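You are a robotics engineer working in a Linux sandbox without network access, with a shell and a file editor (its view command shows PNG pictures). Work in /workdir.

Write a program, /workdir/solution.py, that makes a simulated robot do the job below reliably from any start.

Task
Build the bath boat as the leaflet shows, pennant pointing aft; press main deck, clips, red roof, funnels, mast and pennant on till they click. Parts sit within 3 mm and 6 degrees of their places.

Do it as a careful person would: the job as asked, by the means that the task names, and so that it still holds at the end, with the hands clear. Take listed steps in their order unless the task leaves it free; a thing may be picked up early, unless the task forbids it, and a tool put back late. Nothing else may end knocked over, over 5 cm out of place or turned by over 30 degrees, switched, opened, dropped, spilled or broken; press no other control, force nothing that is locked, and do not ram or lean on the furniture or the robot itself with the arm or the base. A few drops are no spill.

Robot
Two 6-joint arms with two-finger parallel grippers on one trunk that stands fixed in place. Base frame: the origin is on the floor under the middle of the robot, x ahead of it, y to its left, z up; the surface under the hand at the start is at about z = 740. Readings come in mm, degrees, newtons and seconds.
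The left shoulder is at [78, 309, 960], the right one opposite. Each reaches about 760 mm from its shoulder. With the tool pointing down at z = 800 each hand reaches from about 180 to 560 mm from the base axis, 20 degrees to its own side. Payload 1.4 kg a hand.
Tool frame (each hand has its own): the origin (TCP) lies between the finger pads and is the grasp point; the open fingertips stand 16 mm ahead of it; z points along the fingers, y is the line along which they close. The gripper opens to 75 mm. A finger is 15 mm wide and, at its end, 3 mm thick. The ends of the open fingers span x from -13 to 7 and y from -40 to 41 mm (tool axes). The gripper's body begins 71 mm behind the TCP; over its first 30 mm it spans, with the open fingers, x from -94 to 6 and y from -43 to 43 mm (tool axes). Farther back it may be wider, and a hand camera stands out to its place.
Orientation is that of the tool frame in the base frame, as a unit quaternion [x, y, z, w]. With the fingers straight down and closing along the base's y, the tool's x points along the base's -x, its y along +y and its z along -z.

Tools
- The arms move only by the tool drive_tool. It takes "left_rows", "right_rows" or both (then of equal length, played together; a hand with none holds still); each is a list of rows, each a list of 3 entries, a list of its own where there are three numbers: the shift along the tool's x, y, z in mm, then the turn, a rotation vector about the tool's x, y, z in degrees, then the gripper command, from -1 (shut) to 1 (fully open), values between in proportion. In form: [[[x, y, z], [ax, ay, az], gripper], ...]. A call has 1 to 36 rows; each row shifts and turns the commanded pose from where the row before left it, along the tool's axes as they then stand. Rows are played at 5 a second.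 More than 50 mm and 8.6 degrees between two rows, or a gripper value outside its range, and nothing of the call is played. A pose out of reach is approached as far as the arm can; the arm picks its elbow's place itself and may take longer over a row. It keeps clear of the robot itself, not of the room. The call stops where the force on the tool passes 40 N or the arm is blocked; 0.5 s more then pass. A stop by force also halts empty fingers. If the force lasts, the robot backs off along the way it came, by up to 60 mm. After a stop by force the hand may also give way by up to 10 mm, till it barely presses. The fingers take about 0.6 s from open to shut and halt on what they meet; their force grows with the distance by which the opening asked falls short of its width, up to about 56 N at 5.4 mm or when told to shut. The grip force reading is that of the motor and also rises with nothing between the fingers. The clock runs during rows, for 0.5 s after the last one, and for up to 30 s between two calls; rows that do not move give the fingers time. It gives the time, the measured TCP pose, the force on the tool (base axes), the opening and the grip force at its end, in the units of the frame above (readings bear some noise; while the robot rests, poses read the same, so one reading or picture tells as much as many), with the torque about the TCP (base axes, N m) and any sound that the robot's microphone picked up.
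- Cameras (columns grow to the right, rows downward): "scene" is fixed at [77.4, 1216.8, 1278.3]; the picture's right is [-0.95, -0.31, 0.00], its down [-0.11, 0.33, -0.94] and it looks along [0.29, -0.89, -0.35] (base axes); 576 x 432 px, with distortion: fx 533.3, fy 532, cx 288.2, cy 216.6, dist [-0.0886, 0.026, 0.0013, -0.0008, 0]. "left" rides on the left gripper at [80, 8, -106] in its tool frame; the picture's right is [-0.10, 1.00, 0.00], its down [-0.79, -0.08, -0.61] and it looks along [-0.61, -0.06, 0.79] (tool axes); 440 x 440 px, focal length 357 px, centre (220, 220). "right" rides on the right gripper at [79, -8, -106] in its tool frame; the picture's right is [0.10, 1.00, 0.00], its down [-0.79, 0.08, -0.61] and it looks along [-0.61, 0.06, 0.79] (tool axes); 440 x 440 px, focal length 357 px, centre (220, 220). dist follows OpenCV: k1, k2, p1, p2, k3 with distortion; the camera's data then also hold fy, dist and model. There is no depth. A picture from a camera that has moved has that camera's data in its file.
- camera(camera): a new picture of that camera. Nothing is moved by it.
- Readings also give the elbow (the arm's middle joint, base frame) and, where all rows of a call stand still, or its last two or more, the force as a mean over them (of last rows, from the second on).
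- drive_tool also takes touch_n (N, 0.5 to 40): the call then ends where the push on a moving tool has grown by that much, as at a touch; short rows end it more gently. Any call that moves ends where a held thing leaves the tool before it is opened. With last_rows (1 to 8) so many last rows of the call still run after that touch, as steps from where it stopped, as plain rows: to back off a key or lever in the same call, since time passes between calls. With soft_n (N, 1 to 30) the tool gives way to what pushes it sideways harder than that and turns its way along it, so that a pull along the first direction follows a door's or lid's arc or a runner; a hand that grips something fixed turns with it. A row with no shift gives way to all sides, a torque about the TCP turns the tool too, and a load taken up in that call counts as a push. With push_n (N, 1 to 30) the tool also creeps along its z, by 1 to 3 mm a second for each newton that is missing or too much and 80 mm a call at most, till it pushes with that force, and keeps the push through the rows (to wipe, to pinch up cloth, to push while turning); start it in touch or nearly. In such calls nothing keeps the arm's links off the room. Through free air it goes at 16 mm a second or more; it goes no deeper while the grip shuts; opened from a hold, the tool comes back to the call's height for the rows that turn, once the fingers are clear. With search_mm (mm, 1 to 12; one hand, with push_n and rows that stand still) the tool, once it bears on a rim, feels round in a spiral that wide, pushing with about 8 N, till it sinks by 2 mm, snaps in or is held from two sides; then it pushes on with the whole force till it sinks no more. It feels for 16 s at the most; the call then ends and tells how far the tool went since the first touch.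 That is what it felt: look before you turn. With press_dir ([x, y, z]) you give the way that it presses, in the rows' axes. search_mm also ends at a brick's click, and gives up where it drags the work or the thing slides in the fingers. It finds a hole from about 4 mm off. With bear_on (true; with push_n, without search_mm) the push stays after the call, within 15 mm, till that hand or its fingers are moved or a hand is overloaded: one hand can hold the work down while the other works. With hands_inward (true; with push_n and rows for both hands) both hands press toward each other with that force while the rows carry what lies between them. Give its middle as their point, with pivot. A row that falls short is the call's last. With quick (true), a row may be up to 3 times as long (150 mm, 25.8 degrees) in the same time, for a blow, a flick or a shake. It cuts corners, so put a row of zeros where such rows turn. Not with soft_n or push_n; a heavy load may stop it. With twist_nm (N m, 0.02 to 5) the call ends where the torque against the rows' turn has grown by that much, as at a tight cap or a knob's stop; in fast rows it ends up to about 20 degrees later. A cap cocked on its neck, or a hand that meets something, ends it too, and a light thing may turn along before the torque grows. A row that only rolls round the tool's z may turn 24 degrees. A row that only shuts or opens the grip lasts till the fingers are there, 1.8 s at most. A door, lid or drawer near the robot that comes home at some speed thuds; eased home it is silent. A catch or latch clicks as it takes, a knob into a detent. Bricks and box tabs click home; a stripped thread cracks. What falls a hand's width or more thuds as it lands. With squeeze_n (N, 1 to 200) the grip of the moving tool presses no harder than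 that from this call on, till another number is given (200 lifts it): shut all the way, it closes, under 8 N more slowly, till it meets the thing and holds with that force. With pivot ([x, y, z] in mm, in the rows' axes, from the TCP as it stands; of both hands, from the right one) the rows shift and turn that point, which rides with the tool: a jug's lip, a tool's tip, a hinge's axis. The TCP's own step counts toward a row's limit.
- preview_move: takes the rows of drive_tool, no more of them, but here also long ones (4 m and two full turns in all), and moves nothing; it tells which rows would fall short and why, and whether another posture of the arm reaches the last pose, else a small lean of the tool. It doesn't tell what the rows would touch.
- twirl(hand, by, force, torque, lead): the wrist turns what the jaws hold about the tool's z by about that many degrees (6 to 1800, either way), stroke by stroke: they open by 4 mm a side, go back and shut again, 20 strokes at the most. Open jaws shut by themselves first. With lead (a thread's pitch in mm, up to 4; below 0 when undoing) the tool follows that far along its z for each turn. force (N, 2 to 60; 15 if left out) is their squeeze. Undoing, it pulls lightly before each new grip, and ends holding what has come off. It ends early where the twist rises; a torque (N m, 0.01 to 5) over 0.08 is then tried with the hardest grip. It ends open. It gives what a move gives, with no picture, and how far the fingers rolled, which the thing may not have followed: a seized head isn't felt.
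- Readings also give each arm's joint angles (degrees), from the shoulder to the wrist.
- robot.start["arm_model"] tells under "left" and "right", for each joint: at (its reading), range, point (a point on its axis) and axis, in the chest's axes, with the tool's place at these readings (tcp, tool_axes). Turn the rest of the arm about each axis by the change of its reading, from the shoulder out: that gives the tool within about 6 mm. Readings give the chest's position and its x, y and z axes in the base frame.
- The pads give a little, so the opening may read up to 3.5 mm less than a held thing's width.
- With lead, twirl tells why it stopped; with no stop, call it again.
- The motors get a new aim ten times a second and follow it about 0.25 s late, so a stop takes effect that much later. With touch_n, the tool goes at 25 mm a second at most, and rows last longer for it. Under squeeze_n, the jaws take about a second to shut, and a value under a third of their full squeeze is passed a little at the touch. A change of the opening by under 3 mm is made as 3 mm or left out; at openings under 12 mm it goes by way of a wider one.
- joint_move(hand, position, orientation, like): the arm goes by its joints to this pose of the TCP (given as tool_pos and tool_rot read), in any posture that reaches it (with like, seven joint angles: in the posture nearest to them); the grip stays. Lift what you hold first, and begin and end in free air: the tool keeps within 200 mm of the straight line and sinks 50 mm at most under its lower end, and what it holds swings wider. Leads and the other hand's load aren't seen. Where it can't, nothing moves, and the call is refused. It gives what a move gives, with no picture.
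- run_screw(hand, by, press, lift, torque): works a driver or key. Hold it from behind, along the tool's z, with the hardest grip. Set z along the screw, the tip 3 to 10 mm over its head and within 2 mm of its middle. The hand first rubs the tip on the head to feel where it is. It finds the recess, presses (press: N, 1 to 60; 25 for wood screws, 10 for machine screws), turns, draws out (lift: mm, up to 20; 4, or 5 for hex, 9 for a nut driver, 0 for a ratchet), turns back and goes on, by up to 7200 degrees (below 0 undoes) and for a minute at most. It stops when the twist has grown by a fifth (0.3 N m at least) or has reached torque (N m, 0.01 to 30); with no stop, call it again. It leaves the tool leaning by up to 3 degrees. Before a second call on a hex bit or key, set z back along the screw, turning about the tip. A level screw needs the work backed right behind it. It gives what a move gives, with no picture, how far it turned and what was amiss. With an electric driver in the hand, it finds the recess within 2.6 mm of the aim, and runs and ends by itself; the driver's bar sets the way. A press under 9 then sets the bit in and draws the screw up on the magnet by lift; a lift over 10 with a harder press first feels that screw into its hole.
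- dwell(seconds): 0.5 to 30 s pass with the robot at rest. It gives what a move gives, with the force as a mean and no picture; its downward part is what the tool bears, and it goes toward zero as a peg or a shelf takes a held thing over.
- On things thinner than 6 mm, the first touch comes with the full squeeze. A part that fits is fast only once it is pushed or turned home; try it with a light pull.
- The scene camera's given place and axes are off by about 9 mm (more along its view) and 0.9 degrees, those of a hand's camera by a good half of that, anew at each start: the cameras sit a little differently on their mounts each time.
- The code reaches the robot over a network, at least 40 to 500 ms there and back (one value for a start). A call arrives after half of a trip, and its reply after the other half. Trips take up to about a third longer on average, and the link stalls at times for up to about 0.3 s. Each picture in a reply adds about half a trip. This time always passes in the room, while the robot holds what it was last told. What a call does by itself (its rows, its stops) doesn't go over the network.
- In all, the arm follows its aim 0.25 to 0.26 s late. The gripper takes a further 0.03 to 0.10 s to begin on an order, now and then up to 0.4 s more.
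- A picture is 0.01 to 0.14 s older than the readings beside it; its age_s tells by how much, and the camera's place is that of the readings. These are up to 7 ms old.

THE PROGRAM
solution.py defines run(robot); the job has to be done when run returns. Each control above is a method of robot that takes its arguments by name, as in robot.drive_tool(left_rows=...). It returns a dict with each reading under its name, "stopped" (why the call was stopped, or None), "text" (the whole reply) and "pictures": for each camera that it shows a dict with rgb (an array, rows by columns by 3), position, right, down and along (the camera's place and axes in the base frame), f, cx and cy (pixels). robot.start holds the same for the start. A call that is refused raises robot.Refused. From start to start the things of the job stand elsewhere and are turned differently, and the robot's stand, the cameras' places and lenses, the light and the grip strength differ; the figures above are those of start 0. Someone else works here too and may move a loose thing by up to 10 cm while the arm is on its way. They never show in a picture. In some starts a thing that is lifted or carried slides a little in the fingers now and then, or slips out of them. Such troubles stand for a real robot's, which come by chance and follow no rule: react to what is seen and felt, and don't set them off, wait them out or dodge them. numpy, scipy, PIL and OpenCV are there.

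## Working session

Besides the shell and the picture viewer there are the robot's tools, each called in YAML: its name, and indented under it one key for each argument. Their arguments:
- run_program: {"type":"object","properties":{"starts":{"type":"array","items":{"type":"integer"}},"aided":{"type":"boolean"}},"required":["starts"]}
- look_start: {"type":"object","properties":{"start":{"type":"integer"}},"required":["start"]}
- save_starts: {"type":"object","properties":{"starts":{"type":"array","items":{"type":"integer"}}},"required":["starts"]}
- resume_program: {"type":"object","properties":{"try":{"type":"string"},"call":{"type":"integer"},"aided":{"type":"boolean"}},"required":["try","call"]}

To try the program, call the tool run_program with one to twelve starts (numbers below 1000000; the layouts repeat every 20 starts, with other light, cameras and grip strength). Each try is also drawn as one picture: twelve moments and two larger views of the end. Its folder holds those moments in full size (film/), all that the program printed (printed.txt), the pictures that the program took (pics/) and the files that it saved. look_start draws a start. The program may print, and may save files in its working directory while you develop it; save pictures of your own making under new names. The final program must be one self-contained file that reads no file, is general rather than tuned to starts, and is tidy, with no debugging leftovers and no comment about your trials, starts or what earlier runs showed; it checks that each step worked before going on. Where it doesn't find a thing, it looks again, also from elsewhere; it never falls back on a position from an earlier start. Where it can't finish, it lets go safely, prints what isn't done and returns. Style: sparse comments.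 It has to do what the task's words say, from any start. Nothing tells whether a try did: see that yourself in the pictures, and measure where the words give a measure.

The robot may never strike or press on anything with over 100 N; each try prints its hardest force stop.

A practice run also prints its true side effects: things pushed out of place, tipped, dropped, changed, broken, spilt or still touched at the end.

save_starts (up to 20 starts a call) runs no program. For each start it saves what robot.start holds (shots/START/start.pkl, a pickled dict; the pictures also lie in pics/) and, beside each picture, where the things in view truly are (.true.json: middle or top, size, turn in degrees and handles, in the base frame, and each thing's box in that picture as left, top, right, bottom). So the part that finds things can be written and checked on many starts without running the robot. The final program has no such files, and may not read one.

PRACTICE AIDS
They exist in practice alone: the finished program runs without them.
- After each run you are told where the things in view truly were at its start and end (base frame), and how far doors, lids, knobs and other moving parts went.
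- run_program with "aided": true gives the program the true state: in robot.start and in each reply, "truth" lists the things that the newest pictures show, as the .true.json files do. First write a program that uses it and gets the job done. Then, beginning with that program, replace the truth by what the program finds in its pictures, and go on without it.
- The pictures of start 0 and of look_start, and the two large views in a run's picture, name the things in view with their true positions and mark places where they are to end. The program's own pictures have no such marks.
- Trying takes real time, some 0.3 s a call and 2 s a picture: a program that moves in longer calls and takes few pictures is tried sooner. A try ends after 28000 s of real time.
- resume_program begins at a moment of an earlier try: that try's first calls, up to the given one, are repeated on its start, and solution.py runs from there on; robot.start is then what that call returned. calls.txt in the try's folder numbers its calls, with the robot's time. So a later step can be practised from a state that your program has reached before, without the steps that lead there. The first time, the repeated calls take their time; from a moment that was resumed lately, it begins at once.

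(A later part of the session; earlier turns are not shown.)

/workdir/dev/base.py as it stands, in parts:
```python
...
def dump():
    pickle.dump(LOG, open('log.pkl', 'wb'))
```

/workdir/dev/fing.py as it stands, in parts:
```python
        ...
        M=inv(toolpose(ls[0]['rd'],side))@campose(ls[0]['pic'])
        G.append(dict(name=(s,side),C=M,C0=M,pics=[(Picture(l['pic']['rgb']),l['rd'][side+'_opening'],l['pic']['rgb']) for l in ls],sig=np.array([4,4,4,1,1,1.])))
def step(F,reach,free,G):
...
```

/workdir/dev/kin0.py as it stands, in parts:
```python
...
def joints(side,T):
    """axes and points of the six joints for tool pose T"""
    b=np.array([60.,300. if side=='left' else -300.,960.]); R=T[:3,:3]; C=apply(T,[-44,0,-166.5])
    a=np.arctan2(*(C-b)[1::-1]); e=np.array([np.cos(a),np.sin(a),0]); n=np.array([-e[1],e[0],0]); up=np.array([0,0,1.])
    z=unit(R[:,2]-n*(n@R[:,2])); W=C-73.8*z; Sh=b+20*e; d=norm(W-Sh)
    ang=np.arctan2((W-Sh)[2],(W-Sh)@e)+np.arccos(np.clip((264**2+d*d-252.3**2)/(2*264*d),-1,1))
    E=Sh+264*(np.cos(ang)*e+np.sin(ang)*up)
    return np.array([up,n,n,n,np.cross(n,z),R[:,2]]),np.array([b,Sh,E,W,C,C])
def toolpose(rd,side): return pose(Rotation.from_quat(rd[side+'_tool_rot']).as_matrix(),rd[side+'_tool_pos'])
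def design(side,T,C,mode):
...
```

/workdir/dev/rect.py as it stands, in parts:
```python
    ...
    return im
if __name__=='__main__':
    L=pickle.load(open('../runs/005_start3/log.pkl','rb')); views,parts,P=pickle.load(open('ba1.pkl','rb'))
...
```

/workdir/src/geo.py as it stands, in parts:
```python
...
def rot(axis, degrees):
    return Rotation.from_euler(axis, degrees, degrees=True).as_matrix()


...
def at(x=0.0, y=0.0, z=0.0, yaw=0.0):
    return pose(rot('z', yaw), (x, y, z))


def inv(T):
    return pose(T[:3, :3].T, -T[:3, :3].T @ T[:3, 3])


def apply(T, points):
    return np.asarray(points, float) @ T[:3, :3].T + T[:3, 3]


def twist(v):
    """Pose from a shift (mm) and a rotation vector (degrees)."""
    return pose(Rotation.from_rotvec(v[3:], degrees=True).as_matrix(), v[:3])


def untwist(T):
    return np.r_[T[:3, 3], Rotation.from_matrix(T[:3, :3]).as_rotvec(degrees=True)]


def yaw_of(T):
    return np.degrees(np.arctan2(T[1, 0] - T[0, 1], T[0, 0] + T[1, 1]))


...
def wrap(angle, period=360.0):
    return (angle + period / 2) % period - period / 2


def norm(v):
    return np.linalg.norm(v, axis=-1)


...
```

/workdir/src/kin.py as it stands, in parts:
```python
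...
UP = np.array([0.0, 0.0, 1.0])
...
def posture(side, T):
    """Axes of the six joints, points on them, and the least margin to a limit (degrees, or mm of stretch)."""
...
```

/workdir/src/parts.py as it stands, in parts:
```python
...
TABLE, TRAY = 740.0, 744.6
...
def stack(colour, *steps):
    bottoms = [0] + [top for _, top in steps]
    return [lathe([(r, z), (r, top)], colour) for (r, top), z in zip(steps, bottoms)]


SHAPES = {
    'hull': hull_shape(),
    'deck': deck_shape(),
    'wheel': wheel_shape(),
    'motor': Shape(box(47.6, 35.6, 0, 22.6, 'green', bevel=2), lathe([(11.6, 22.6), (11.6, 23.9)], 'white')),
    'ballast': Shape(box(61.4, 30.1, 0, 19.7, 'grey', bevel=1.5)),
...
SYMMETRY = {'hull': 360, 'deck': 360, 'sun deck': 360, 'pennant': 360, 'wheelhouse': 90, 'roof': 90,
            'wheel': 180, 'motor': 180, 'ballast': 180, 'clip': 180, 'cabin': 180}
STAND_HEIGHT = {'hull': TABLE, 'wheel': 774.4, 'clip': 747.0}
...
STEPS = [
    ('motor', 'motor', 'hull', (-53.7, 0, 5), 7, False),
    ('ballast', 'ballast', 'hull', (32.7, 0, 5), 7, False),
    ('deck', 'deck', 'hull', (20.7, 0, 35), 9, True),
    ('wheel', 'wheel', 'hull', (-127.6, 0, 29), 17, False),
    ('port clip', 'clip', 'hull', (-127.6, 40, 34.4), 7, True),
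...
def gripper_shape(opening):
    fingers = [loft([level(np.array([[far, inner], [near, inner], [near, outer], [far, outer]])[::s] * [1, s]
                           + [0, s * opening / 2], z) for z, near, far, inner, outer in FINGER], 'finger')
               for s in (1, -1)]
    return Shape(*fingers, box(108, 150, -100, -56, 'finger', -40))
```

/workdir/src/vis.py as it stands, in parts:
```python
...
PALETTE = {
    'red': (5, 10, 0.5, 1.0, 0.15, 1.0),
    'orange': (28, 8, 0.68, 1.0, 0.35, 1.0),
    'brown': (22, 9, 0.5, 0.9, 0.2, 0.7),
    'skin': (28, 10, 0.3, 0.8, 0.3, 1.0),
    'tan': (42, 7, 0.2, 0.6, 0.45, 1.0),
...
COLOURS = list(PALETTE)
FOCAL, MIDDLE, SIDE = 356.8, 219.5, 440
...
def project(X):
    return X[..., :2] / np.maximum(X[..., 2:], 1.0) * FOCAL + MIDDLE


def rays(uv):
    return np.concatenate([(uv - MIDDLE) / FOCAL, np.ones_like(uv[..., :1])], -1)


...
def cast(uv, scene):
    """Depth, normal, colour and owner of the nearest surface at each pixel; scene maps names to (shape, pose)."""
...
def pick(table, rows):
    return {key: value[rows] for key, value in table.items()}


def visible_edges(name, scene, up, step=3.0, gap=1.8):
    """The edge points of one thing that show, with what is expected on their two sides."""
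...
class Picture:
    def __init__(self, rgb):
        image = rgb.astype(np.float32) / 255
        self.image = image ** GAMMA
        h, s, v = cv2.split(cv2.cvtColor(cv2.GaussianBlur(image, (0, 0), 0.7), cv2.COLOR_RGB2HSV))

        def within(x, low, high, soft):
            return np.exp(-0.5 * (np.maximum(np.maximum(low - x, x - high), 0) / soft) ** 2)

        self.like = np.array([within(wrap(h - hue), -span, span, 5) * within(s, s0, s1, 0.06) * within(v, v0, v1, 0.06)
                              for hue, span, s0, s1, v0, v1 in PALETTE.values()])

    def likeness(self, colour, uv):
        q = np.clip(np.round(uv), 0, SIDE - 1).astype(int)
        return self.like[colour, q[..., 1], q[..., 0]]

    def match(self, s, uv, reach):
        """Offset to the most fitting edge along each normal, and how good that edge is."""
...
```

```bash
cd /workdir/src; cat >> geo.py <<'E'


def adjoint(T):
    R = T[:3, :3]
    return np.block([[R, np.radians(np.cross(T[:3, 3], R.T).T)], [np.zeros((3, 3)), R]])
E
python3 - <<'E'
s=open('vis.py').read()
s=s.replace("""                              for hue, span, s0, s1, v0, v1 in PALETTE.values()])
""","""                              for hue, span, s0, s1, v0, v1 in PALETTE.values()])
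        soft = cv2.GaussianBlur(self.image, (0, 0), 1.3)
        gx, gy = (cv2.Sobel(soft, cv2.CV_32F, *d) / 4 / (norm(soft)[..., None] + 0.25) for d in ((1, 0), (0, 1)))
        self.tensor = np.stack([(gx * gx).sum(2), 2 * (gx * gy).sum(2), (gy * gy).sum(2)], -1)
""")
s+='''
    def best_shift(self, s, uv, radius):
        """The shift in the picture that lays the expected edges best over real ones."""
        every = max(1, len(uv) // 120)
        s, uv = pick(s, slice(None, None, every)), uv[::every]
        k = 2 * np.arange(-(radius // 2), radius // 2 + 1)
        shifts = np.stack(np.meshgrid(k, k), -1).reshape(-1, 1, 2)
        q = np.clip(np.round(uv + shifts), 0, SIDE - 1).astype(int)
        nx, ny = s['n'].T
        edge = (self.tensor[q[..., 1], q[..., 0]] * np.c_[nx * nx, nx * ny, ny * ny]).sum(2)
        sides = (uv + shifts - 2.5 * s['n'], uv + shifts + 2.5 * s['n'])
        own, other = ([self.likeness(s[c], p) for p in sides] for c in ('inner', 'outer'))
        before = np.where(s['inner'] < 0, 1 - 0.7 * other[0], own[0])
        after = np.where(s['outer'] < 0, 1 - 0.7 * own[1], other[1])
        score = (np.minimum(np.sqrt(np.abs(edge)) / 0.12, 1) * (0.15 + before) * (0.15 + after)).mean(1)
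        return shifts[(score * np.exp(-0.25 * (norm(shifts[:, 0]) / radius) ** 2)).argmax(), 0]


def edge_terms(s, T, offset, weight):
    """Normal equations for a small move of a thing in its own frame, allowing for a common bias of its edges."""
    X = apply(T, s['P'])
    G = np.c_[s['n'], -(s['n'] * X[:, :2]).sum(1) / X[:, 2]] * FOCAL / X[:, 2:] @ T[:3, :3]
    J = np.c_[G, np.radians(np.cross(s['P'], G)), s['n'], s['outline']]
    H, g = J.T @ (J * weight[:, None]), J.T @ (weight * offset)
    K = H[:6, 6:] @ np.linalg.inv(H[6:, 6:] + np.diag([40, 40, 12]))
    H, g = H[:6, :6] - K @ H[6:, :6], g[:6] - K @ g[6:]
    limit = np.linalg.inv(np.eye(6) + H * np.repeat([0.1, 0.07], 3) ** 2)
    return limit @ H, limit @ g


def edge_weight(offset, strength, reach):
    scale = 0.35 * reach
    return 0.3 * (strength / (1 + (offset / scale) ** 2) / scale) ** 2


def silhouette(shape, T, colour=None, shrink=1):
    V = apply(T, shape.V)[shape.tris]
    front = ((shape.normals @ T[:3, :3].T * V[:, 0]).sum(1) < 0) & (V[..., 2].min(1) > 10)
    if colour is not None:
        front &= shape.colours == colour
    mask = np.zeros((SIDE // shrink, SIDE // shrink), np.uint8)
    for corners in np.round(((project(V[front]) + 0.5) / shrink - 0.5) * 8).astype(np.int32):
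        cv2.fillConvexPoly(mask, corners, 1, shift=3)
    return mask
'''
open('vis.py','w').write(s)
E
cat > world.py <<'E'
from kin import *

# Doubts of an arm's readings: joint offsets, shift of its base, sag, place of the fingers, play of the joints.
ARM_DOUBT = np.r_[[2.0] * 6, [4.0] * 3, 1.0, 1.0, 1.5, 1.5, [1.2] * 3, [0.5] * 3, [0.13] * 6]
LOOSE = (30, 30, 0.5, 0.4, 0.4, 30)
GOOD_FIT = 0.42


class Frame:
    pose = np.eye(4)

    def lever(self, size):
        return np.zeros((6, size))


TABLE_TOP = Frame()


class Thing:
    def __init__(self, kind, key, first):
        self.kind, self.key, self.slot = kind, key, slice(first, first + 6)
        self.shape = SHAPES[kind]
        self.parent, self.local = None, np.eye(4)
        self.placed = False

    @property
    def pose(self):
        return self.parent.pose @ self.local

    def lever(self, size):
        """How the pose, in its own frame, follows the estimated quantities."""
        M = adjoint(inv(self.local)) @ self.parent.lever(size)
        M[:, self.slot] += np.eye(6)
        return M

    def adjust(self, step):
        self.local = self.local @ twist(step[self.slot])


class Hand:
    """Where a hand truly is: its reading, put right by the estimated errors of its arm."""

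    def __init__(self, side, first):
        self.side, self.slot = side, slice(first, first + len(ARM_DOUBT))
        self.errors = np.zeros(len(ARM_DOUBT))
        self.read = self.pose = self.mount = np.eye(4)
        self.opening = 75.0

    def loads(self, T):
        axes, points, _ = posture(self.side, T)
        return axes, points, (np.cross(apply(T, [-40, 0, -110]) - points, -UP) * axes).sum(1)[1:5] / 300

    def truly(self, T):
        axes, points, load = self.loads(T)
        e = self.errors
        turns = Rotation.from_rotvec(axes * (e[:6] + e[19:] + np.r_[0, load * e[9:13], 0])[:, None], degrees=True)
        for R, point in zip(turns.as_matrix()[::-1], points[::-1]):
            T = pose(R, point - R @ point) @ T
        return pose(p=e[6:9]) @ T @ twist(e[13:19])

    def reading_for(self, T):
        read = T
        for _ in range(4):
            read = read @ inv(self.truly(read)) @ T
        return read

    def lever(self, size):
        axes, points, load = self.loads(self.read)
        R = self.read[:3, :3]
        J = np.c_[np.radians(np.cross(axes, self.read[:3, 3] - points)) @ R, axes @ R].T
        M = np.zeros((6, size))
        M[:, self.slot] = np.hstack([J, np.r_[R.T, np.zeros((3, 3))], J[:, 1:5] * load, np.eye(6), J])
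        return M

    def adjust(self, step):
        self.errors = self.errors + step[self.slot]
        self.pose = self.truly(self.read)


class World:
    """Kalman filter over the errors of both arms and the poses of all parts."""

    def __init__(self):
        n = len(ARM_DOUBT)
        self.hands = {'left': Hand('left', 0), 'right': Hand('right', n)}
        kinds = ['hull'] + [step[1] for step in STEPS]
        self.things = [Thing(kind, f'{kind} {i}', 2 * n + 6 * i) for i, kind in enumerate(kinds)]
        self.hull = self.things[0]
        self.size = 2 * n + 6 * len(kinds)
        self.cov = np.diag(np.r_[ARM_DOUBT, ARM_DOUBT, np.zeros(6 * len(kinds))] ** 2)

    def known(self):
        return [thing for thing in self.things if thing.parent]

    def note(self, reply):
        for side, hand in self.hands.items():
            read = pose(Rotation.from_quat(reply[side + '_tool_rot']).as_matrix(), reply[side + '_tool_pos'])
            moved = norm(untwist(inv(hand.read) @ read) * [1, 1, 1, 4, 4, 4])
            if moved > 0.4:
                keep, play = np.exp(-moved / 12), np.arange(hand.slot.stop - 6, hand.slot.stop)
                hand.errors[-6:] *= keep
                self.cov[play] *= keep
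                self.cov[:, play] *= keep
                drift = (0.015 * ARM_DOUBT[:-6]) ** 2 * min(moved, 300) / 100
                self.cov[hand.slot, hand.slot] += np.diag(np.r_[drift, (1 - keep ** 2) * ARM_DOUBT[-6:] ** 2])
            hand.read, hand.opening = read, reply[side + '_opening']
            hand.pose = hand.truly(read)

    def doubt(self, thing, sigma, frame=None):
        """Widen a thing's uncertainty, along the base's axes or those of a frame."""
        B = adjoint(inv(thing.pose) @ (pose(p=thing.pose[:3, 3]) if frame is None else frame))
        self.cov[thing.slot, thing.slot] += B * np.square(sigma) @ B.T

    def put(self, thing, parent, T, sigma, frame=None):
        thing.parent, thing.local = parent, inv(parent.pose) @ T
        self.cov[thing.slot], self.cov[:, thing.slot] = 0, 0
        self.doubt(thing, sigma, frame)

    def relative(self, thing, other):
        """Pose of a thing as seen from a hand or another thing, its lever and its covariance."""
        T = inv(other.pose) @ thing.pose
        M = thing.lever(self.size) - adjoint(inv(T)) @ other.lever(self.size)
        return T, M, M @ self.cov @ M.T + 1e-6 * np.eye(6)

    def fuse(self, thing, hand, seen, H):
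        for _ in range(2):
            T, M, S = self.relative(thing, hand)
            step = self.cov @ M.T @ np.linalg.solve(S, untwist(inv(T) @ seen))
            for item in self.known() + list(self.hands.values()):
                item.adjust(step)
        gain = M @ self.cov
        self.cov = self.cov - gain.T @ np.linalg.solve(np.eye(6) + H @ S, H) @ gain
        self.cov = (self.cov + self.cov.T) / 2


class Fit:
    def __init__(self, T, H=None, score=0.0, points=0, strain=0.0):
        self.T, self.H, self.score, self.points, self.strain = T, H, score, points, strain
        self.good = score > GOOD_FIT and points >= 12


class View:
    """One picture of a hand's camera, and the fitting of parts to it."""

    def __init__(self, world, hand, rgb):
        self.world, self.hand, self.picture = world, hand, Picture(rgb)
        self.gripper = gripper_shape(hand.opening), inv(hand.mount)
        self.seen, self.missed = {}, set()

    def from_base(self):
        return inv(self.hand.pose @ self.hand.mount)

    def scene(self):
        C = self.from_base()
        return {'gripper': self.gripper, **{t.key: (t.shape, C @ t.pose) for t in self.world.known()}}

    def edges(self, thing, T, scene):
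        step = np.clip(thing.shape.radius * FOCAL / max(T[2, 3], 50) / 25, 2.0, 5.0)
        return visible_edges(thing.key, {**scene, thing.key: (thing.shape, T)}, self.from_base()[:3, 2], step)

    def fit(self, thing, prior, S, scene):
        """The pose near a prior one (camera frame, covariance S) at which the thing's edges match best."""
        T, stiffness = prior, np.linalg.inv(S)
        s = self.edges(thing, T, scene)
        if len(s['P']) < 12:
            return Fit(T)
        uv = project(apply(T, s['P']))
        values, vectors = np.linalg.eigh(S)
        moves = np.array([project(apply(T @ twist(v), s['P'])) - uv for v in (vectors * np.sqrt(np.abs(values))).T])
        spread = np.sqrt((moves ** 2).sum((0, 2)).mean())
        reaches = [r for r in (12, 9, 6, 4) if r < 2.5 * spread] + [3, 2, 2]
        if spread > 2:
            shift = self.picture.best_shift(s, uv, int(min(2.5 * spread, 44)))
            H, g = edge_terms(s, T, s['n'] @ shift, np.full(len(uv), 10 / len(uv)))
            T = T @ twist(np.linalg.solve(H + stiffness, g))
            reaches = [r for r in reaches if r < 5 + 0.15 * uv.std(0).max()]
        laid = prior
        for reach in reaches:
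            if np.abs(project(apply(T, s['P'])) - project(apply(laid, s['P']))).max() > 4:
                s, laid = self.edges(thing, T, scene), T
                if len(s['P']) < 12:
                    return Fit(T)
            offset, strength = self.picture.match(s, project(apply(T, s['P'])), reach)
            H, g = edge_terms(s, T, offset, edge_weight(offset, strength, reach))
            T = T @ twist(np.linalg.solve(H + stiffness, g + stiffness @ untwist(inv(T) @ prior)))
        weight = np.where(s['inner'] == s['outer'], 0.5, 1.0)
        score = np.average(strength * np.exp(-0.5 * (offset / 1.1) ** 2), weights=weight)
        error = untwist(inv(prior) @ T)
        return Fit(T, H, score, len(offset), error @ stiffness @ error)

    def follow(self, thing, accept=True):
        T, _, S = self.world.relative(thing, self.hand)
        fit = self.fit(thing, inv(self.hand.mount) @ T, S, self.scene())
        if fit.good and fit.strain < 40:
            self.world.fuse(thing, self.hand, self.hand.mount @ fit.T, fit.H)
            self.seen[thing] = fit
            self.missed.discard(thing)
        elif fit.points:
            self.missed.add(thing)
        return fit

    def follow_all(self):
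        def size(thing):
            T = scene[thing.key][1]
            uv = np.clip(project(apply(T, thing.shape.V)), 0, SIDE)
            return np.ptp(uv, axis=0).prod() * (apply(T, thing.shape.centre)[2] > 20)

        scene = self.scene()
        sizes = {thing: size(thing) for thing in self.world.known()}
        for thing in sorted(sizes, key=lambda t: (t.parent is not self.hand, -sizes[t])):
            if sizes[thing] > 100 and thing not in self.seen:
                self.follow(thing)

    def on_plane(self, uv, z):
        C = self.hand.pose @ self.hand.mount
        ray = C[:3, :3] @ rays(np.asarray(uv, float))
        return C[:3, 3] + ray * (z - C[2, 3]) / min(ray[2], -0.05)

    def guesses(self, thing, rests):
        """Poses on the table at which the thing would fill a patch of its colour, best first."""
        shape, C, scene = thing.shape, self.from_base(), self.scene()
        free = 1 - np.max([silhouette(*scene[key], shrink=2) for key in ['gripper'] + [t.key for t in self.seen]], 0)
        like = cv2.resize(self.picture.like[shape.colours[0]], None, fx=0.5, fy=0.5, interpolation=cv2.INTER_AREA) * free
        _, _, stats, middles = cv2.connectedComponentsWithStats((like > 0.5).astype(np.uint8))
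        like, free = (np.pad(a, 110).astype(np.float32) for a in (like, free))
        found = []
        for (_, _, width, height, area), middle in zip(stats[1:], middles[1:] * 2 + 0.5):
            for rest, turns in rests:
                centre = apply(rest, shape.centre)
                spot = self.on_plane(middle, centre[2])
                across = shape.radius * FOCAL / 2 / apply(C, spot)[2]
                if not (0.08 < area / across ** 2 < 8 and area > 12 and 150 < spot[0] < 780 and abs(spot[1]) < 680):
                    continue
                for yaw in turns:
                    T = at(*spot, yaw) @ at(*-centre) @ rest
                    mask = silhouette(shape, C @ T, shape.colours[0], 2)
                    x, y, w, h = cv2.boundingRect(mask)
                    if not w:
                        continue
                    inside = np.pad(mask[y:y + h, x:x + w], 3)
                    around = cv2.dilate(inside, np.ones((7, 7), np.uint8)) - inside
                    m = int(min(0.5 * across + 2, 100))
                    window = np.s_[y + 107 - m:y + 113 + h + m, x + 107 - m:x + 113 + w + m]
                    hit, shown, spill = (cv2.matchTemplate(a[window], b.astype(np.float32), cv2.TM_CCORR)
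                                         for a, b in ((like, inside), (free, inside), (like, around)))
                    score = hit / (np.maximum(shown, 0.5 * inside.sum()) + 1.5 * spill + 0.3 * np.maximum(area - hit, 0))
                    dy, dx = np.unravel_index(score.argmax(), score.shape)
                    moved = self.on_plane(middle + 2 * np.array([dx - m, dy - m]), centre[2])
                    found.append((score.max(), pose(p=moved - spot) @ T))
        return [T for score, T in sorted(found, key=lambda f: -f[0]) if score > 0.35]

    def search(self, thing, rests, sigma=LOOSE, tries=4):
        """Look for a loose thing anywhere in the picture."""
        scene, C, fits = self.scene(), self.from_base(), []
        scene.pop(thing.key, None)
        for T in self.guesses(thing, rests)[:tries]:
            B = adjoint(inv(T) @ pose(p=T[:3, 3]))
            S = B * np.square([4, 4, 4, 2, 2, 7]) @ B.T
            fit = self.fit(thing, C @ T, S, scene)
            if fit.good and fit.points >= 25:
                fits.append((fit.score, fit, T))
        if not fits:
            return False
        _, fit, guess = max(fits, key=lambda f: f[0])
        before = thing.parent, thing.local, self.world.cov.copy()
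        T = inv(C) @ fit.T
        level_pose = pose(rot('z', yaw_of(T @ inv(guess))) @ guess[:3, :3], self.on_plane(project(fit.T[:3, 3]), guess[2, 3]))
        self.world.put(thing, TABLE_TOP, level_pose, sigma)
        _, _, S = self.world.relative(thing, self.hand)
        error = untwist(inv(C @ level_pose) @ fit.T)
        self.world.fuse(thing, self.hand, self.hand.mount @ C @ level_pose @ twist(S @ np.linalg.solve(np.eye(6) + fit.H @ S, fit.H @ error)), fit.H)
        self.seen[thing] = fit
        self.missed.discard(thing)
        return True


def upright(kind):
    period = SYMMETRY.get(kind, 0)
    turns = -90 + wrap(np.arange(0, max(period, 1), 10), max(period, 1))
    T = at(z=STAND_HEIGHT.get(kind, TRAY))
    return [(T @ pose(rot('y', roll)), turns) for roll in ((-20, 0, 20) if kind == 'wheel' else (0,))]


def find_mount(mount, pictures):
    """The camera's place on the hand, from the outline of the fingers at several openings."""
    T, stiffness = inv(mount), np.diag(np.array([6, 6, 6, 0.6, 0.6, 0.6]) ** -2.0)
    camera = adjoint(inv(mount))
    stiffness = camera.T @ stiffness @ camera
    for reach in (30, 24, 18, 12, 8, 6, 4, 3, 2, 2):
        H, g, scores = stiffness, stiffness @ untwist(inv(T) @ inv(mount)), []
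        for picture, opening in pictures:
            s = visible_edges('gripper', {'gripper': (gripper_shape(opening), T)}, np.zeros(3))
            s = pick(s, s['outline'] & (s['sharp'][:, 2] > -40))
            offset, strength = picture.match(s, project(apply(T, s['P'])), reach)
            terms = edge_terms(s, T, offset, edge_weight(offset, strength, reach))
            H, g = H + terms[0], g + terms[1]
            scores.append((strength * np.exp(-0.5 * offset ** 2)).mean())
        T = T @ twist(np.linalg.solve(H, g))
    return inv(T), np.mean(scores)
E
cat > ../dev/t1.py <<'E'
import sys; sys.path.insert(0,'../src')
import pickle,time
from world import *
from dbg import *
np.set_printoptions(precision=2,suppress=True,linewidth=200)
out={}
for start in map(int,sys.argv[1:]):
    L=pickle.load(open(f'../runs/007_start{start}/log.pkl','rb')); W=World(); ims=[]; t0=time.time()
    for side,h in W.hands.items():
        ls=[l for l in L if l['tag']=='grip' and l['cam']==side]; W.note(ls[0]['rd'])
        M=inv(h.read)@campose(ls[0]['pic'])
        h.mount,sc=find_mount(M,[(Picture(l['pic']['rgb']),l['rd'][side+'_opening']) for l in ls]); print(side,untwist(inv(M)@h.mount),sc)
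    rec=[]
    for i,l in enumerate(L):
        if l['tag']=='grip' and l['rd'][l['cam']+'_opening']<70: continue
        W.note(l['rd']); h=W.hands[l['cam']]; v=View(W,h,l['pic']['rgb']); p0=h.pose
        v.follow_all(); new=[]
        for t in sorted(W.things,key=lambda t:-t.shape.radius):
            if not t.parent and v.search(t,upright(t.kind)): new.append(t)
        print(i,untwist(inv(p0)@h.pose),' '.join(f"{'*' if t in new else ''}{t.key[:5]}:{f.score:.2f}" for t,f in v.seen.items()),'MISS',[t.key for t in v.missed])
        ims.append(draw(v,l['pic']['rgb'],1)); rec.append((i,h.pose@h.mount,[t.key for t in v.seen]))
    for t in W.things: print(t.key,(t.pose[:3,3],round(yaw_of(t.pose),1)) if t.parent else None,end='; ')
    for h in W.hands.values(): print('\n',h.errors)
    print(time.time()-t0); montage(ims[:12],4,f'/tmp/m{start}.png',380)
    pickle.dump((rec,{t.key:t.pose for t in W.known()}),open(f't1_{start}.pkl','wb'))
E
cat > ../dev/dbg.py <<'E'
from world import *
def campose(pic):
    R = np.c_[pic['right'], pic['down'], pic['along']]
    return pose(Rotation.from_matrix(R).as_matrix(), pic['position'])
def draw_scene(scene, rgb, sc=2, seen=(), missed=(), crop=None):
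    im = cv2.resize(rgb, None, fx=sc, fy=sc, interpolation=cv2.INTER_CUBIC)
    for k, (sh, T) in scene.items():
        if k == 'gripper' and sc < 2: continue
        s = visible_edges(k, scene, np.zeros(3), 1.5/sc, 1.0)
        q = np.clip(np.round((project(apply(T, s['P']))+.5)*sc-.5).astype(int), 0, 440*sc-1)
        dark = COLOURS[sh.colours[0]] in ('finger','red','pink','black','brown','blue','orange')
        im[q[:,1], q[:,0]] = (255,0,0) if k in missed and not dark else (255,255,0) if k in missed else ((0,255,255) if dark else (255,0,255)) if k in seen else (128,128,255)
    im = im[::-1, ::-1]
    if crop: x,y,h = crop; x=int(np.clip(x,h,440-h)); y=int(np.clip(y,h,440-h)); im = im[(y-h)*sc:(y+h)*sc, (x-h)*sc:(x+h)*sc]
    return np.ascontiguousarray(im)
def draw(v, rgb, sc=2, crop=None):
    return draw_scene(v.scene(), rgb, sc, [t.key for t in v.seen], [t.key for t in v.missed], crop)
def montage(ims, cols, out, size=None):
    if size: ims = [cv2.resize(np.ascontiguousarray(i), (size,size), interpolation=cv2.INTER_AREA if i.shape[0]>size else cv2.INTER_LINEAR) for i in ims]
    h = max(i.shape[0] for i in ims); w = max(i.shape[1] for i in ims)
    W = np.zeros((h*((len(ims)+cols-1)//cols), w*min(cols,len(ims)), 3), np.uint8)
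    for k, i in enumerate(ims): W[k//cols*h:k//cols*h+i.shape[0], k%cols*w:k%cols*w+i.shape[1]] = i
    cv2.imwrite(out, W[..., ::-1])
E
cd ../dev; export OMP_NUM_THREADS=1 OPENBLAS_NUM_THREADS=1; python3 t1.py 0
```

```text
left [  1.12   3.48 -11.87  -0.44   0.38   0.35] 0.870692691205292
right [-0.23  1.4   0.31  0.18  0.04 -0.32] 0.8298917473516706
0 [-0.24  0.07  0.55 -0.04  0.   -0.  ] *orang:0.64 MISS []
3 [-1.02 -2.51 -1.5   0.65 -0.89 -0.26] *cabin:0.81 *life :0.48 *clip :0.65 MISS []
4 [ 2.28  1.34  0.5  -0.11  0.31  1.99] cabin:0.78 clip :0.68 *hull :0.64 *wheel:0.61 *motor:0.53 *wheel:0.57 MISS ['orange sailor 12', 'life ring 9']
5 [ 0.97  0.75  1.87  0.33 -0.    0.32] wheel:0.53 cabin:0.99 clip :0.50 *deck :0.68 *clip :0.52 MISS ['motor 1']
6 [ 0.02  1.3   0.64  0.12 -0.05  0.34] deck :0.82 cabin:0.88 wheel:0.60 MISS ['clip 6', 'motor 1']
7 [ 1.46 -0.1  -0.23  0.15  0.03  0.17] deck :0.70 cabin:0.69 MISS ['clip 6']
8 [ 0.52 -0.72 -0.35  0.03  0.06  0.14] deck :0.75 hull :0.82 clip :0.52 MISS ['clip 6', 'cabin 7', 'wheelhouse 10']
9 [ 1.18 -1.41 -0.4   0.24 -0.36  0.21] hull :0.66 wheel:0.45 deck :0.84 cabin:0.61 MISS ['clip 6', 'life ring 9', 'orange sailor 12', 'wheelhouse 10', 'motor 1']
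10 [ 0.21 -0.58 -0.74 -0.1   0.03  0.2 ] hull :0.64 deck :0.94 *roof :0.52 *crown:0.89 MISS ['wheelhouse 10']
11 [-0.59  0.88  1.1  -0.19 -0.05 -0.02] hull :0.70 deck :0.90 wheel:0.52 MISS ['clip 6', 'roof 11', 'life ring 9', 'orange sailor 12', 'wheelhouse 10', 'cabin 7']
12 [ 2.37 -1.21  1.88 -0.21  0.15  0.39] hull :0.63 wheel:0.68 *balla:0.78 MISS []
13 [-0.38  1.2  -0.83 -0.16 -0.02  0.01] hull :0.68 crown:0.86 *sun d:0.56 *funne:0.83 *crown:0.84 MISS ['wheelhouse 10', 'roof 11']
14 [-1.93 -1.28 -0.83  0.23 -0.04 -0.22] wheel:0.42 deck :0.70 cabin:0.57 clip :0.58 MISS ['clip 6', 'life ring 9', 'orange sailor 12', 'ballast 2', 'motor 1']
15 [ 0.75  0.68 -0.7  -0.11  0.06 -0.06] hull :0.65 sun d:0.64 funne:0.82 MISS ['ballast 2', 'wheelhouse 10']
16 [-0.42 -1.35 -0.35  0.11 -0.07  0.11] deck :0.74 cabin:0.71 wheel:0.50 clip :0.65 MISS ['clip 6', 'ballast 2', 'wheelhouse 10', 'roof 11']
17 [ 1.25  2.87 -0.75 -1.49  0.54 -0.02] *green:0.62 MISS []
20 [-4.98  1.65 -1.42  1.19 -1.53  0.47] hull :0.76 deck :0.48 funne:0.82 sun d:0.72 MISS ['roof 11', 'life ring 9', 'ballast 2', 'wheelhouse 10', 'wheel 4']
21 [ 0.27 -0.79 -0.36  0.16 -0.1  -0.12] hull :0.76 deck :0.74 cabin:0.62 clip :0.73 clip :0.53 MISS ['roof 11', 'life ring 9', 'ballast 2', 'wheelhouse 10', 'wheel 4']
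22 [-0.93  1.18 -0.48 -0.75 -0.13  0.3 ] hull :0.84 deck :0.72 roof :0.44 MISS ['ballast 2', 'wheelhouse 10']
23 [-3.    2.02 -4.3  -0.55 -0.36 -0.04] hull :0.89 sun d:0.72 funne:0.83 green:0.64 crown:0.91 crown:0.91 *mast :0.77 *funne:0.92 *blue :0.81 *penna:0.79 MISS []
24 [-0.81 -1.12  0.11  0.16 -0.11 -0.15] penna:0.64 blue :0.64 funne:0.83 green:0.65 funne:0.61 crown:0.90 crown:0.90 MISS []
25 [-0.18 -0.44  0.22 -0.09 -0.04 -0.25] hull :0.74 sun d:0.70 funne:0.72 blue :0.73 penna:0.66 mast :0.82 green:0.79 crown:0.69 crown:0.83 MISS []
26 [0. 0. 0. 0. 0. 0.]  MISS ['mast 15', 'crown 19', 'funnel 17', 'hull 0', 'crown 20', 'sun deck 8', 'pennant 18', 'funnel 16', 'green sailor 13']
27 [-0.32 -0.06 -0.35  0.05 -0.04 -0.06] hull :0.67 sun d:0.67 mast :0.66 funne:0.76 crown:0.78 funne:0.79 deck :0.67 crown:0.90 green:0.94 MISS ['ballast 2', 'wheelhouse 10', 'roof 11']
28 [-0.48  0.56  0.08 -0.12  0.05  0.16] sun d:0.81 funne:0.86 funne:0.68 mast :0.78 penna:0.73 blue :0.84 MISS []
29 [-1.03 -0.47 -0.98 -0.01 -0.24  0.09] sun d:0.64 funne:0.74 mast :0.76 MISS []
30 [ 0.61 -1.18 -0.47  0.13  0.02  0.06] sun d:0.67 mast :0.81 funne:0.69 hull :0.69 funne:0.72 crown:0.86 MISS ['wheelhouse 10', 'roof 11']
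31 [ 1.37 -0.12 -0.06 -0.05  0.12  0.12] hull :0.71 sun d:0.75 mast :0.70 penna:0.70 blue :0.68 funne:0.73 green:0.66 funne:0.76 crown:0.90 crown:0.90 balla:0.62 MISS ['wheelhouse 10', 'roof 11']
32 [ 1.66  0.28  0.83  0.    0.07 -0.24] hull :0.83 sun d:0.61 funne:0.95 mast :0.82 crown:0.85 MISS ['wheelhouse 10']
33 [ 0.3  -0.11 -0.64  0.04 -0.02  0.1 ] hull :0.70 sun d:0.72 mast :0.76 penna:0.68 green:0.63 funne:0.77 funne:0.71 crown:0.84 crown:0.85 blue :0.93 MISS []
hull 0 (array([524.34,  58.41, 739.95]), np.float64(-90.0)); motor 1 (array([420.42, 369.35, 744.53]), np.float64(-86.7)); ballast 2 (array([656.15, 256.05, 744.7 ]), np.float64(0.1)); deck 3 (array([624.44, 369.94, 744.43]), np.float64(-89.2)); wheel 4 (array([448.77, 277.03, 774.67]), np.float64(-89.8)); clip 5 (array([527.75, 330.85, 747.02]), np.float64(-89.0)); clip 6 (array([529.3 , 389.35, 746.99]), np.float64(-98.4)); cabin 7 (array([496.37, 455.11, 744.56]), np.float64(-89.3)); sun deck 8 (array([ 650.17, -162.37,  743.92]), np.float64(90.9)); life ring 9 (array([436.62, 259.7 , 744.6 ]), np.float64(-90.6)); wheelhouse 10 (array([707.36,  96.67, 744.57]), np.float64(-89.8)); roof 11 (array([772.54,  52.52, 744.62]), np.float64(-113.3)); orange sailor 12 (array([431.91, 269.87, 744.6 ]), np.float64(-89.6)); green sailor 13 (array([ 427.38, -154.98,  744.96]), np.float64(-90.9)); blue sailor 14 (array([ 429.53, -326.47,  745.02]), np.float64(-88.6)); mast 15 (array([ 576.48, -268.78,  744.55]), np.float64(-80.6)); funnel 16 (array([ 575.02, -143.07,  744.45]), np.float64(-78.5)); funnel 17 (array([ 575.98, -203.55,  744.53]), np.float64(-86.8)); pennant 18 (array([ 501.97, -315.07,  744.6 ]), np.float64(-88.2)); crown 19 (array([ 499.49, -144.24,  744.65]), np.float64(-79.5)); crown 20 (array([ 500.35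, -204.36,  744.67]), np.float64(-97.8)); 
 [ 1.03 -0.36  0.23  0.36  0.57  2.75  3.05 -1.98  1.05  0.21  0.24  0.71  1.49  0.08  0.39 -0.6   0.21 -0.16  0.12 -0.   -0.   -0.   -0.    0.   -0.  ]

 [-0.16 -0.77 -1.03 -2.02 -2.21  0.37 -5.36 -1.45  0.57  0.66  0.3   0.47  0.78 -0.31 -0.08 -0.62 -0.32  0.26  0.03 -0.04 -0.05 -0.    0.03  0.01  0.03]
11.857138872146606
```

View /tmp/m0.png

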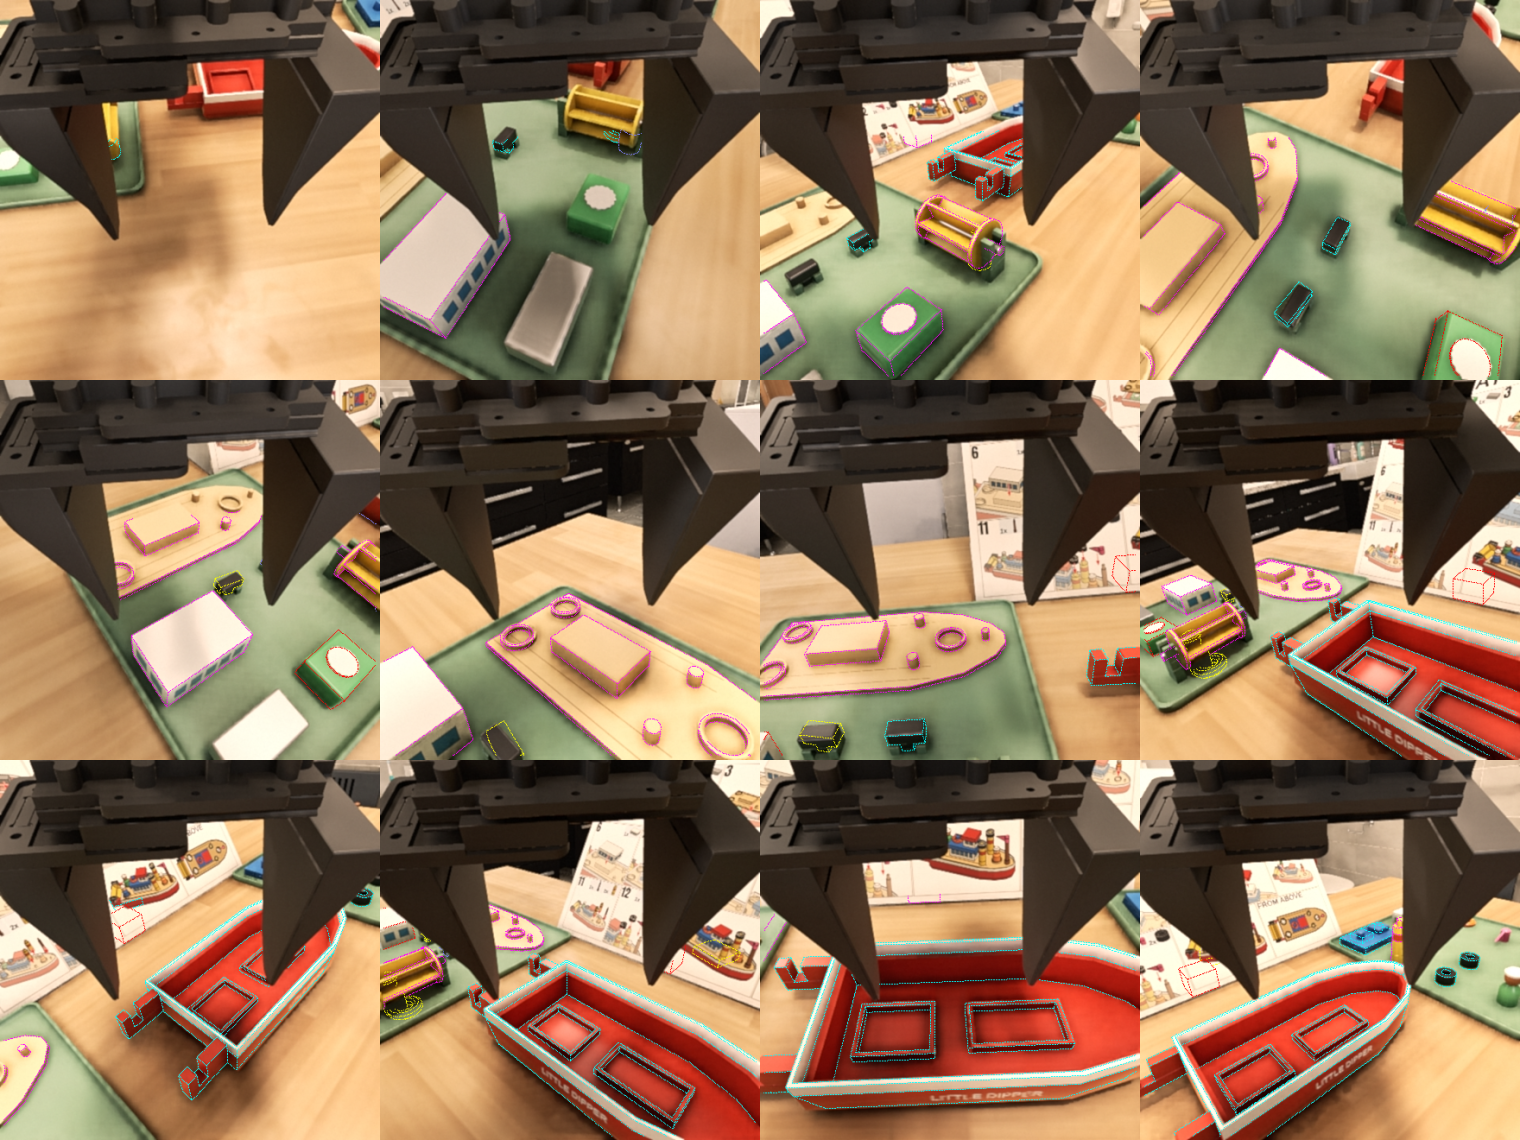

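```bash
cd /workdir/dev; export OMP_NUM_THREADS=1 OPENBLAS_NUM_THREADS=1; cat > t2.py <<'E'
import sys; sys.path.insert(0,'../src')
import pickle,time,world
from dbg import *
np.set_printoptions(precision=2,suppress=True,linewidth=220)
NOM={'motor':[(423,365)],'ballast':[(423,450)],'deck':[(627,363)],'wheel':[(450,272)],'clip':[(530,385),(530,325)],'cabin':[(500,450)],'sun deck':[(645,-170)],'life ring':[(570,-340)],'wheelhouse':[(645,-265)],'roof':[(645,-340)],
'orange sailor':[(423,-245)],'green sailor':[(423,-160)],'blue sailor':[(423,-330)],'mast':[(570,-275)],'funnel':[(570,-150),(570,-210)],'pennant':[(495,-320)],'crown':[(495,-150),(495,-210)]}
HULL={0:(522,53,-91),2:(567,56,-96),4:(525,50,-91),9:(555,66,-87),10:(547,62,-82)}
def setup(start):
    W=World(); N={k:list(v) for k,v in NOM.items()}
    for t in W.things:
        if t.kind=='hull': x,y,a=HULL[start]; W.put(t,TABLE_TOP,at(x,y,740,a),(.5,.5,.1,.05,.05,.4))
        else: W.put(t,TABLE_TOP,at(*N[t.kind].pop(0),STAND_HEIGHT.get(t.kind,TRAY),-90)@pose(rot('y',-15*(t.kind=='wheel'))),(.3,.3,.2,10 if t.kind=='wheel' else .1,.1,.3))
    return W
if __name__=='__main__':
  world.GOOD_FIT=.3; R={}
  for start in HULL:
    L=pickle.load(open(f'../runs/007_start{start}/log.pkl','rb')); W=setup(start)
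    for side,h in W.hands.items():
        ls=[l for l in L if l['tag']=='grip' and l['cam']==side]; W.note(ls[0]['rd'])
        M=inv(h.read)@campose(ls[0]['pic'])
        h.mount,sc=find_mount(M,[(Picture(l['pic']['rgb']),l['rd'][side+'_opening']) for l in ls])
    rec=[];jump=[]
    for i,l in enumerate(L):
        if l['tag']=='grip': continue
        W.note(l['rd']); h=W.hands[l['cam']]; v=View(W,h,l['pic']['rgb']); p0=h.pose
        v.follow_all(); jump.append(untwist(inv(p0)@h.pose))
        rec.append(dict(i=i,side=h.side,C=h.pose@h.mount,mount=h.mount,opening=h.opening,rgb=l['pic']['rgb'],read=h.read,seen={t.key:f.score for t,f in v.seen.items()},missed=[t.key for t in v.missed]))
    print(start,np.median(np.abs(jump),0),sum(len(r['seen']) for r in rec),sum(len(r['missed']) for r in rec))
    for h in W.hands.values(): print(h.errors[:19])
    R[start]=(rec,{t.key:(t.kind,t.pose) for t in W.things})
  pickle.dump(R,open('t2.pkl','wb'))
E
time python3 t2.py
```

```text
0 [0.8  0.86 0.51 0.16 0.08 0.09] 194 10
[ 0.21 -0.08  0.34 -0.1   0.5   2.74  3.12 -1.15  3.19  0.23  0.15  1.22  1.8  -0.23  0.27 -0.75  0.25 -0.18  0.14]
[ -0.74  -0.56  -1.07  -2.29  -2.15   0.61 -10.65  -1.91  -0.16   0.27   0.93   0.97   1.23  -0.5    0.3   -0.74  -0.28   0.16  -0.  ]
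2 [0.91 0.77 0.82 0.17 0.14 0.09] 197 1
[ 0.55  0.23 -0.45  4.18  1.45  0.59 13.6  -0.92 -2.13  0.17 -0.09 -0.04 -0.64 -0.5   1.11  0.79  0.07  0.01 -0.11]
[-0.4  -0.82  0.15 -0.39 -0.57 -1.17  0.17  1.8   1.37  0.46  0.39  0.82 -1.11 -0.8  -0.22 -0.55 -0.13 -0.11 -0.04]
4 [0.56 0.57 0.51 0.15 0.12 0.15] 217 0
[-0.08 -0.33  0.2  -1.1  -0.42  2.24 -3.17 -1.69  1.97  0.31 -0.07  1.2   1.31 -0.06  0.26 -0.4   0.18  0.07  0.1 ]
[ -0.61  -0.92  -0.26  -2.82  -1.34  -2.95 -13.25   1.62   0.32   0.57  -0.02   0.6    0.53  -0.36  -0.16  -0.34  -0.28   0.03  -0.16]
9 [0.73 0.65 0.55 0.17 0.08 0.13] 211 0
[ 0.39  0.09 -0.38  1.6   1.44  1.16  6.01  1.6   0.57  0.29  0.09  1.26  1.27 -0.37 -0.14 -0.34  0.19 -0.09  0.09]
[-0.21 -0.09 -0.32 -0.71 -0.11  1.14 -1.83 -0.22  1.75  0.12  0.6   1.23  0.84 -1.05  0.27 -0.45 -0.19  0.    0.03]
10 [0.75 0.77 0.46 0.17 0.14 0.14] 200 1
[ -0.11   0.9    0.99  -3.9   -0.85  -1.25 -11.03  -0.51   6.28  -0.6    0.08   0.32   1.53  -0.62  -0.46  -0.96   0.29  -0.25  -0.02]
[ 0.54 -0.25 -0.37  0.86  1.57  1.15  3.32  0.58  1.68  0.3   0.28  0.55  0.48 -0.18  0.09  0.02 -0.25  0.21  0.06]
real	0m22.061s
user	0m21.742s
sys	0m0.308s
```

```bash
cd /workdir/dev; export OMP_NUM_THREADS=1 OPENBLAS_NUM_THREADS=1; cat > t3.py <<'E'
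import sys; sys.path.insert(0,'../src')
import pickle
from dbg import *
np.set_printoptions(precision=2,suppress=True,linewidth=220)
R=pickle.load(open('t2.pkl','rb')); rng=np.random.default_rng(0); D={}
for start,(rec,things) in R.items():
  for r in rec:
    C=inv(r['C']); scene={'gripper':(gripper_shape(r['opening']),inv(r['mount'])),**{k:(SHAPES[kind],C@T) for k,(kind,T) in things.items()}}
    g=np.arange(1,440,3.); uv=np.stack(np.meshgrid(g,g),-1).reshape(-1,2); n=len(g)
    depth,normal,col,own=cast(uv,scene)
    ray=rays(uv)@r['C'][:3,:3].T; p=r['C'][:3,3]+ray*((744-r['C'][2,3])/np.minimum(ray[:,2],-1e-3))[:,None]
    tray=((abs(p[:,0]-535)<125)&((abs(p[:,1]-362)<115)|(abs(p[:,1]+250)<115)))&(col<0)
    wood=(p[:,0]>250)&(p[:,0]<660)&(p[:,1]>-90)&(p[:,1]<195)&(col<0)
    col=np.where(tray,COLOURS.index('tray'),np.where(wood,20,col)); c=col.reshape(n,n).astype(np.float32)
    ok=(cv2.erode(c,np.ones((3,3)))==cv2.dilate(c,np.ones((3,3)))).ravel()&(col>=0)&((own!='gripper')|(uv[:,1]<280))
    img=cv2.GaussianBlur(r['rgb'].astype(np.float32),(0,0),.7); px=img[uv[:,1].astype(int),uv[:,0].astype(int)]
    D.setdefault((start,r['side']),[]).append(dict(px=px[ok],col=col[ok],own=own[ok],up=(normal@C[:3,2])[ok]))
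pickle.dump(D,open('t3.pkl','wb'))
for name in ['white','finger','tray','wood','grey','tan','yellow','red','green','blue','orange','brown','pink','black']:
    c=20 if name=='wood' else COLOURS.index(name); print(name.ljust(7),end='')
    for k,v in D.items():
        px=np.vstack([d['px'][d['col']==c] for d in v])
        if len(px)>10:
            l=np.log(px+2); print('%5.2f%6.2f%4d|'%(np.median(l[:,0]-l[:,1]),np.median(l[:,2]-l[:,1]),np.median(px.max(1))),end='')
        else: print(' '*15+'|',end='')
    print()
E
time python3 t3.py
```

```text
white   0.07 -0.09 235|-0.03 -0.05 179| 0.00 -0.00 253|-0.01  0.00 201| 0.02 -0.01 237|-0.02 -0.01 202| 0.02  0.00 169| 0.01 -0.02 218| 0.02 -0.05 225| 0.08 -0.07 230|
finger  0.25 -0.30  53| 0.10 -0.27  32| 0.13 -0.07  65| 0.09 -0.08  47| 0.13 -0.10  61| 0.07 -0.11  40| 0.10 -0.07  44| 0.11 -0.15  44| 0.12 -0.20  53| 0.18 -0.21  49|
tray   -0.08 -0.29 161|-0.21 -0.22 159|-0.12 -0.10 196|-0.15 -0.09 192|-0.17 -0.15 170|-0.22 -0.15 154|-0.18 -0.16 117|-0.19 -0.20 143|-0.17 -0.19 180|-0.13 -0.23 161|
wood    0.25 -0.40 232| 0.09 -0.29 179| 0.14 -0.18 223| 0.11 -0.20 198| 0.19 -0.27 188| 0.12 -0.23 187| 0.22 -0.32 137| 0.16 -0.29 197| 0.16 -0.32 191| 0.23 -0.34 206|
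grey    0.09 -0.13 179|               | 0.03 -0.01 178|               | 0.02  0.00 176|               | 0.03 -0.00 113|               | 0.01 -0.04 190|               |
tan     0.18 -0.34 247| 0.03 -0.19 211| 0.08 -0.14 248| 0.02 -0.07 228| 0.10 -0.19 226| 0.04 -0.15 223| 0.09 -0.18 162| 0.07 -0.17 237| 0.09 -0.23 232| 0.11 -0.19 249|
yellow  0.27 -1.14 194| 0.14 -1.13 125| 0.20 -0.97 194| 0.13 -1.01 148| 0.19 -1.02 197| 0.14 -1.03 165| 0.18 -1.05 141| 0.16 -1.04 187| 0.20 -1.11 166| 0.21 -1.08 200|
red     1.33 -0.44 165| 1.14 -0.33 144| 1.14 -0.22 172| 1.09 -0.24 155| 1.30 -0.28 161| 1.16 -0.25 161| 1.37 -0.33 121| 1.19 -0.30 183| 1.24 -0.38 154| 1.28 -0.42 170|
green  -0.46 -0.57 151|-0.63 -0.64  69|-0.37 -0.25 208|-0.54 -0.43  99|-0.52 -0.39 182|-0.60 -0.54  69|-0.52 -0.37 141|-0.57 -0.61  65|-0.42 -0.36 201|-0.44 -0.52 133|
blue   -0.47  0.29 169|-0.59  0.37 168|-0.42  0.28 203|-0.51  0.36 192|-0.58  0.45 167|-0.58  0.44 178|-0.67  0.51 112|-0.55  0.42 174|-0.59  0.35 157|-0.50  0.36 161|
orange                | 0.51 -0.81 168|               | 0.44 -0.65 199| 0.36 -0.48 215| 0.49 -0.74 186|               | 0.57 -0.81 185|               | 0.54 -0.80 199|
brown                 | 0.40 -0.67  62|               | 0.39 -0.51  81|               | 0.43 -0.53  84|               | 0.48 -0.59  81|               | 0.50 -0.60 104|
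pink                  | 0.69  0.23 132|               | 0.61  0.25 143|               | 0.68  0.31 152|               | 0.78  0.30 138|               | 0.65  0.19 166|
black   0.11 -0.16  60|-0.06 -0.12  33| 0.03  0.02  69|-0.05  0.01  38| 0.02  0.01  60|-0.04 -0.01  28| 0.03  0.01  38| 0.01 -0.04  34|-0.00 -0.06  64| 0.07 -0.11  39|
real	0m4.799s
user	0m4.627s
sys	0m0.155s
```

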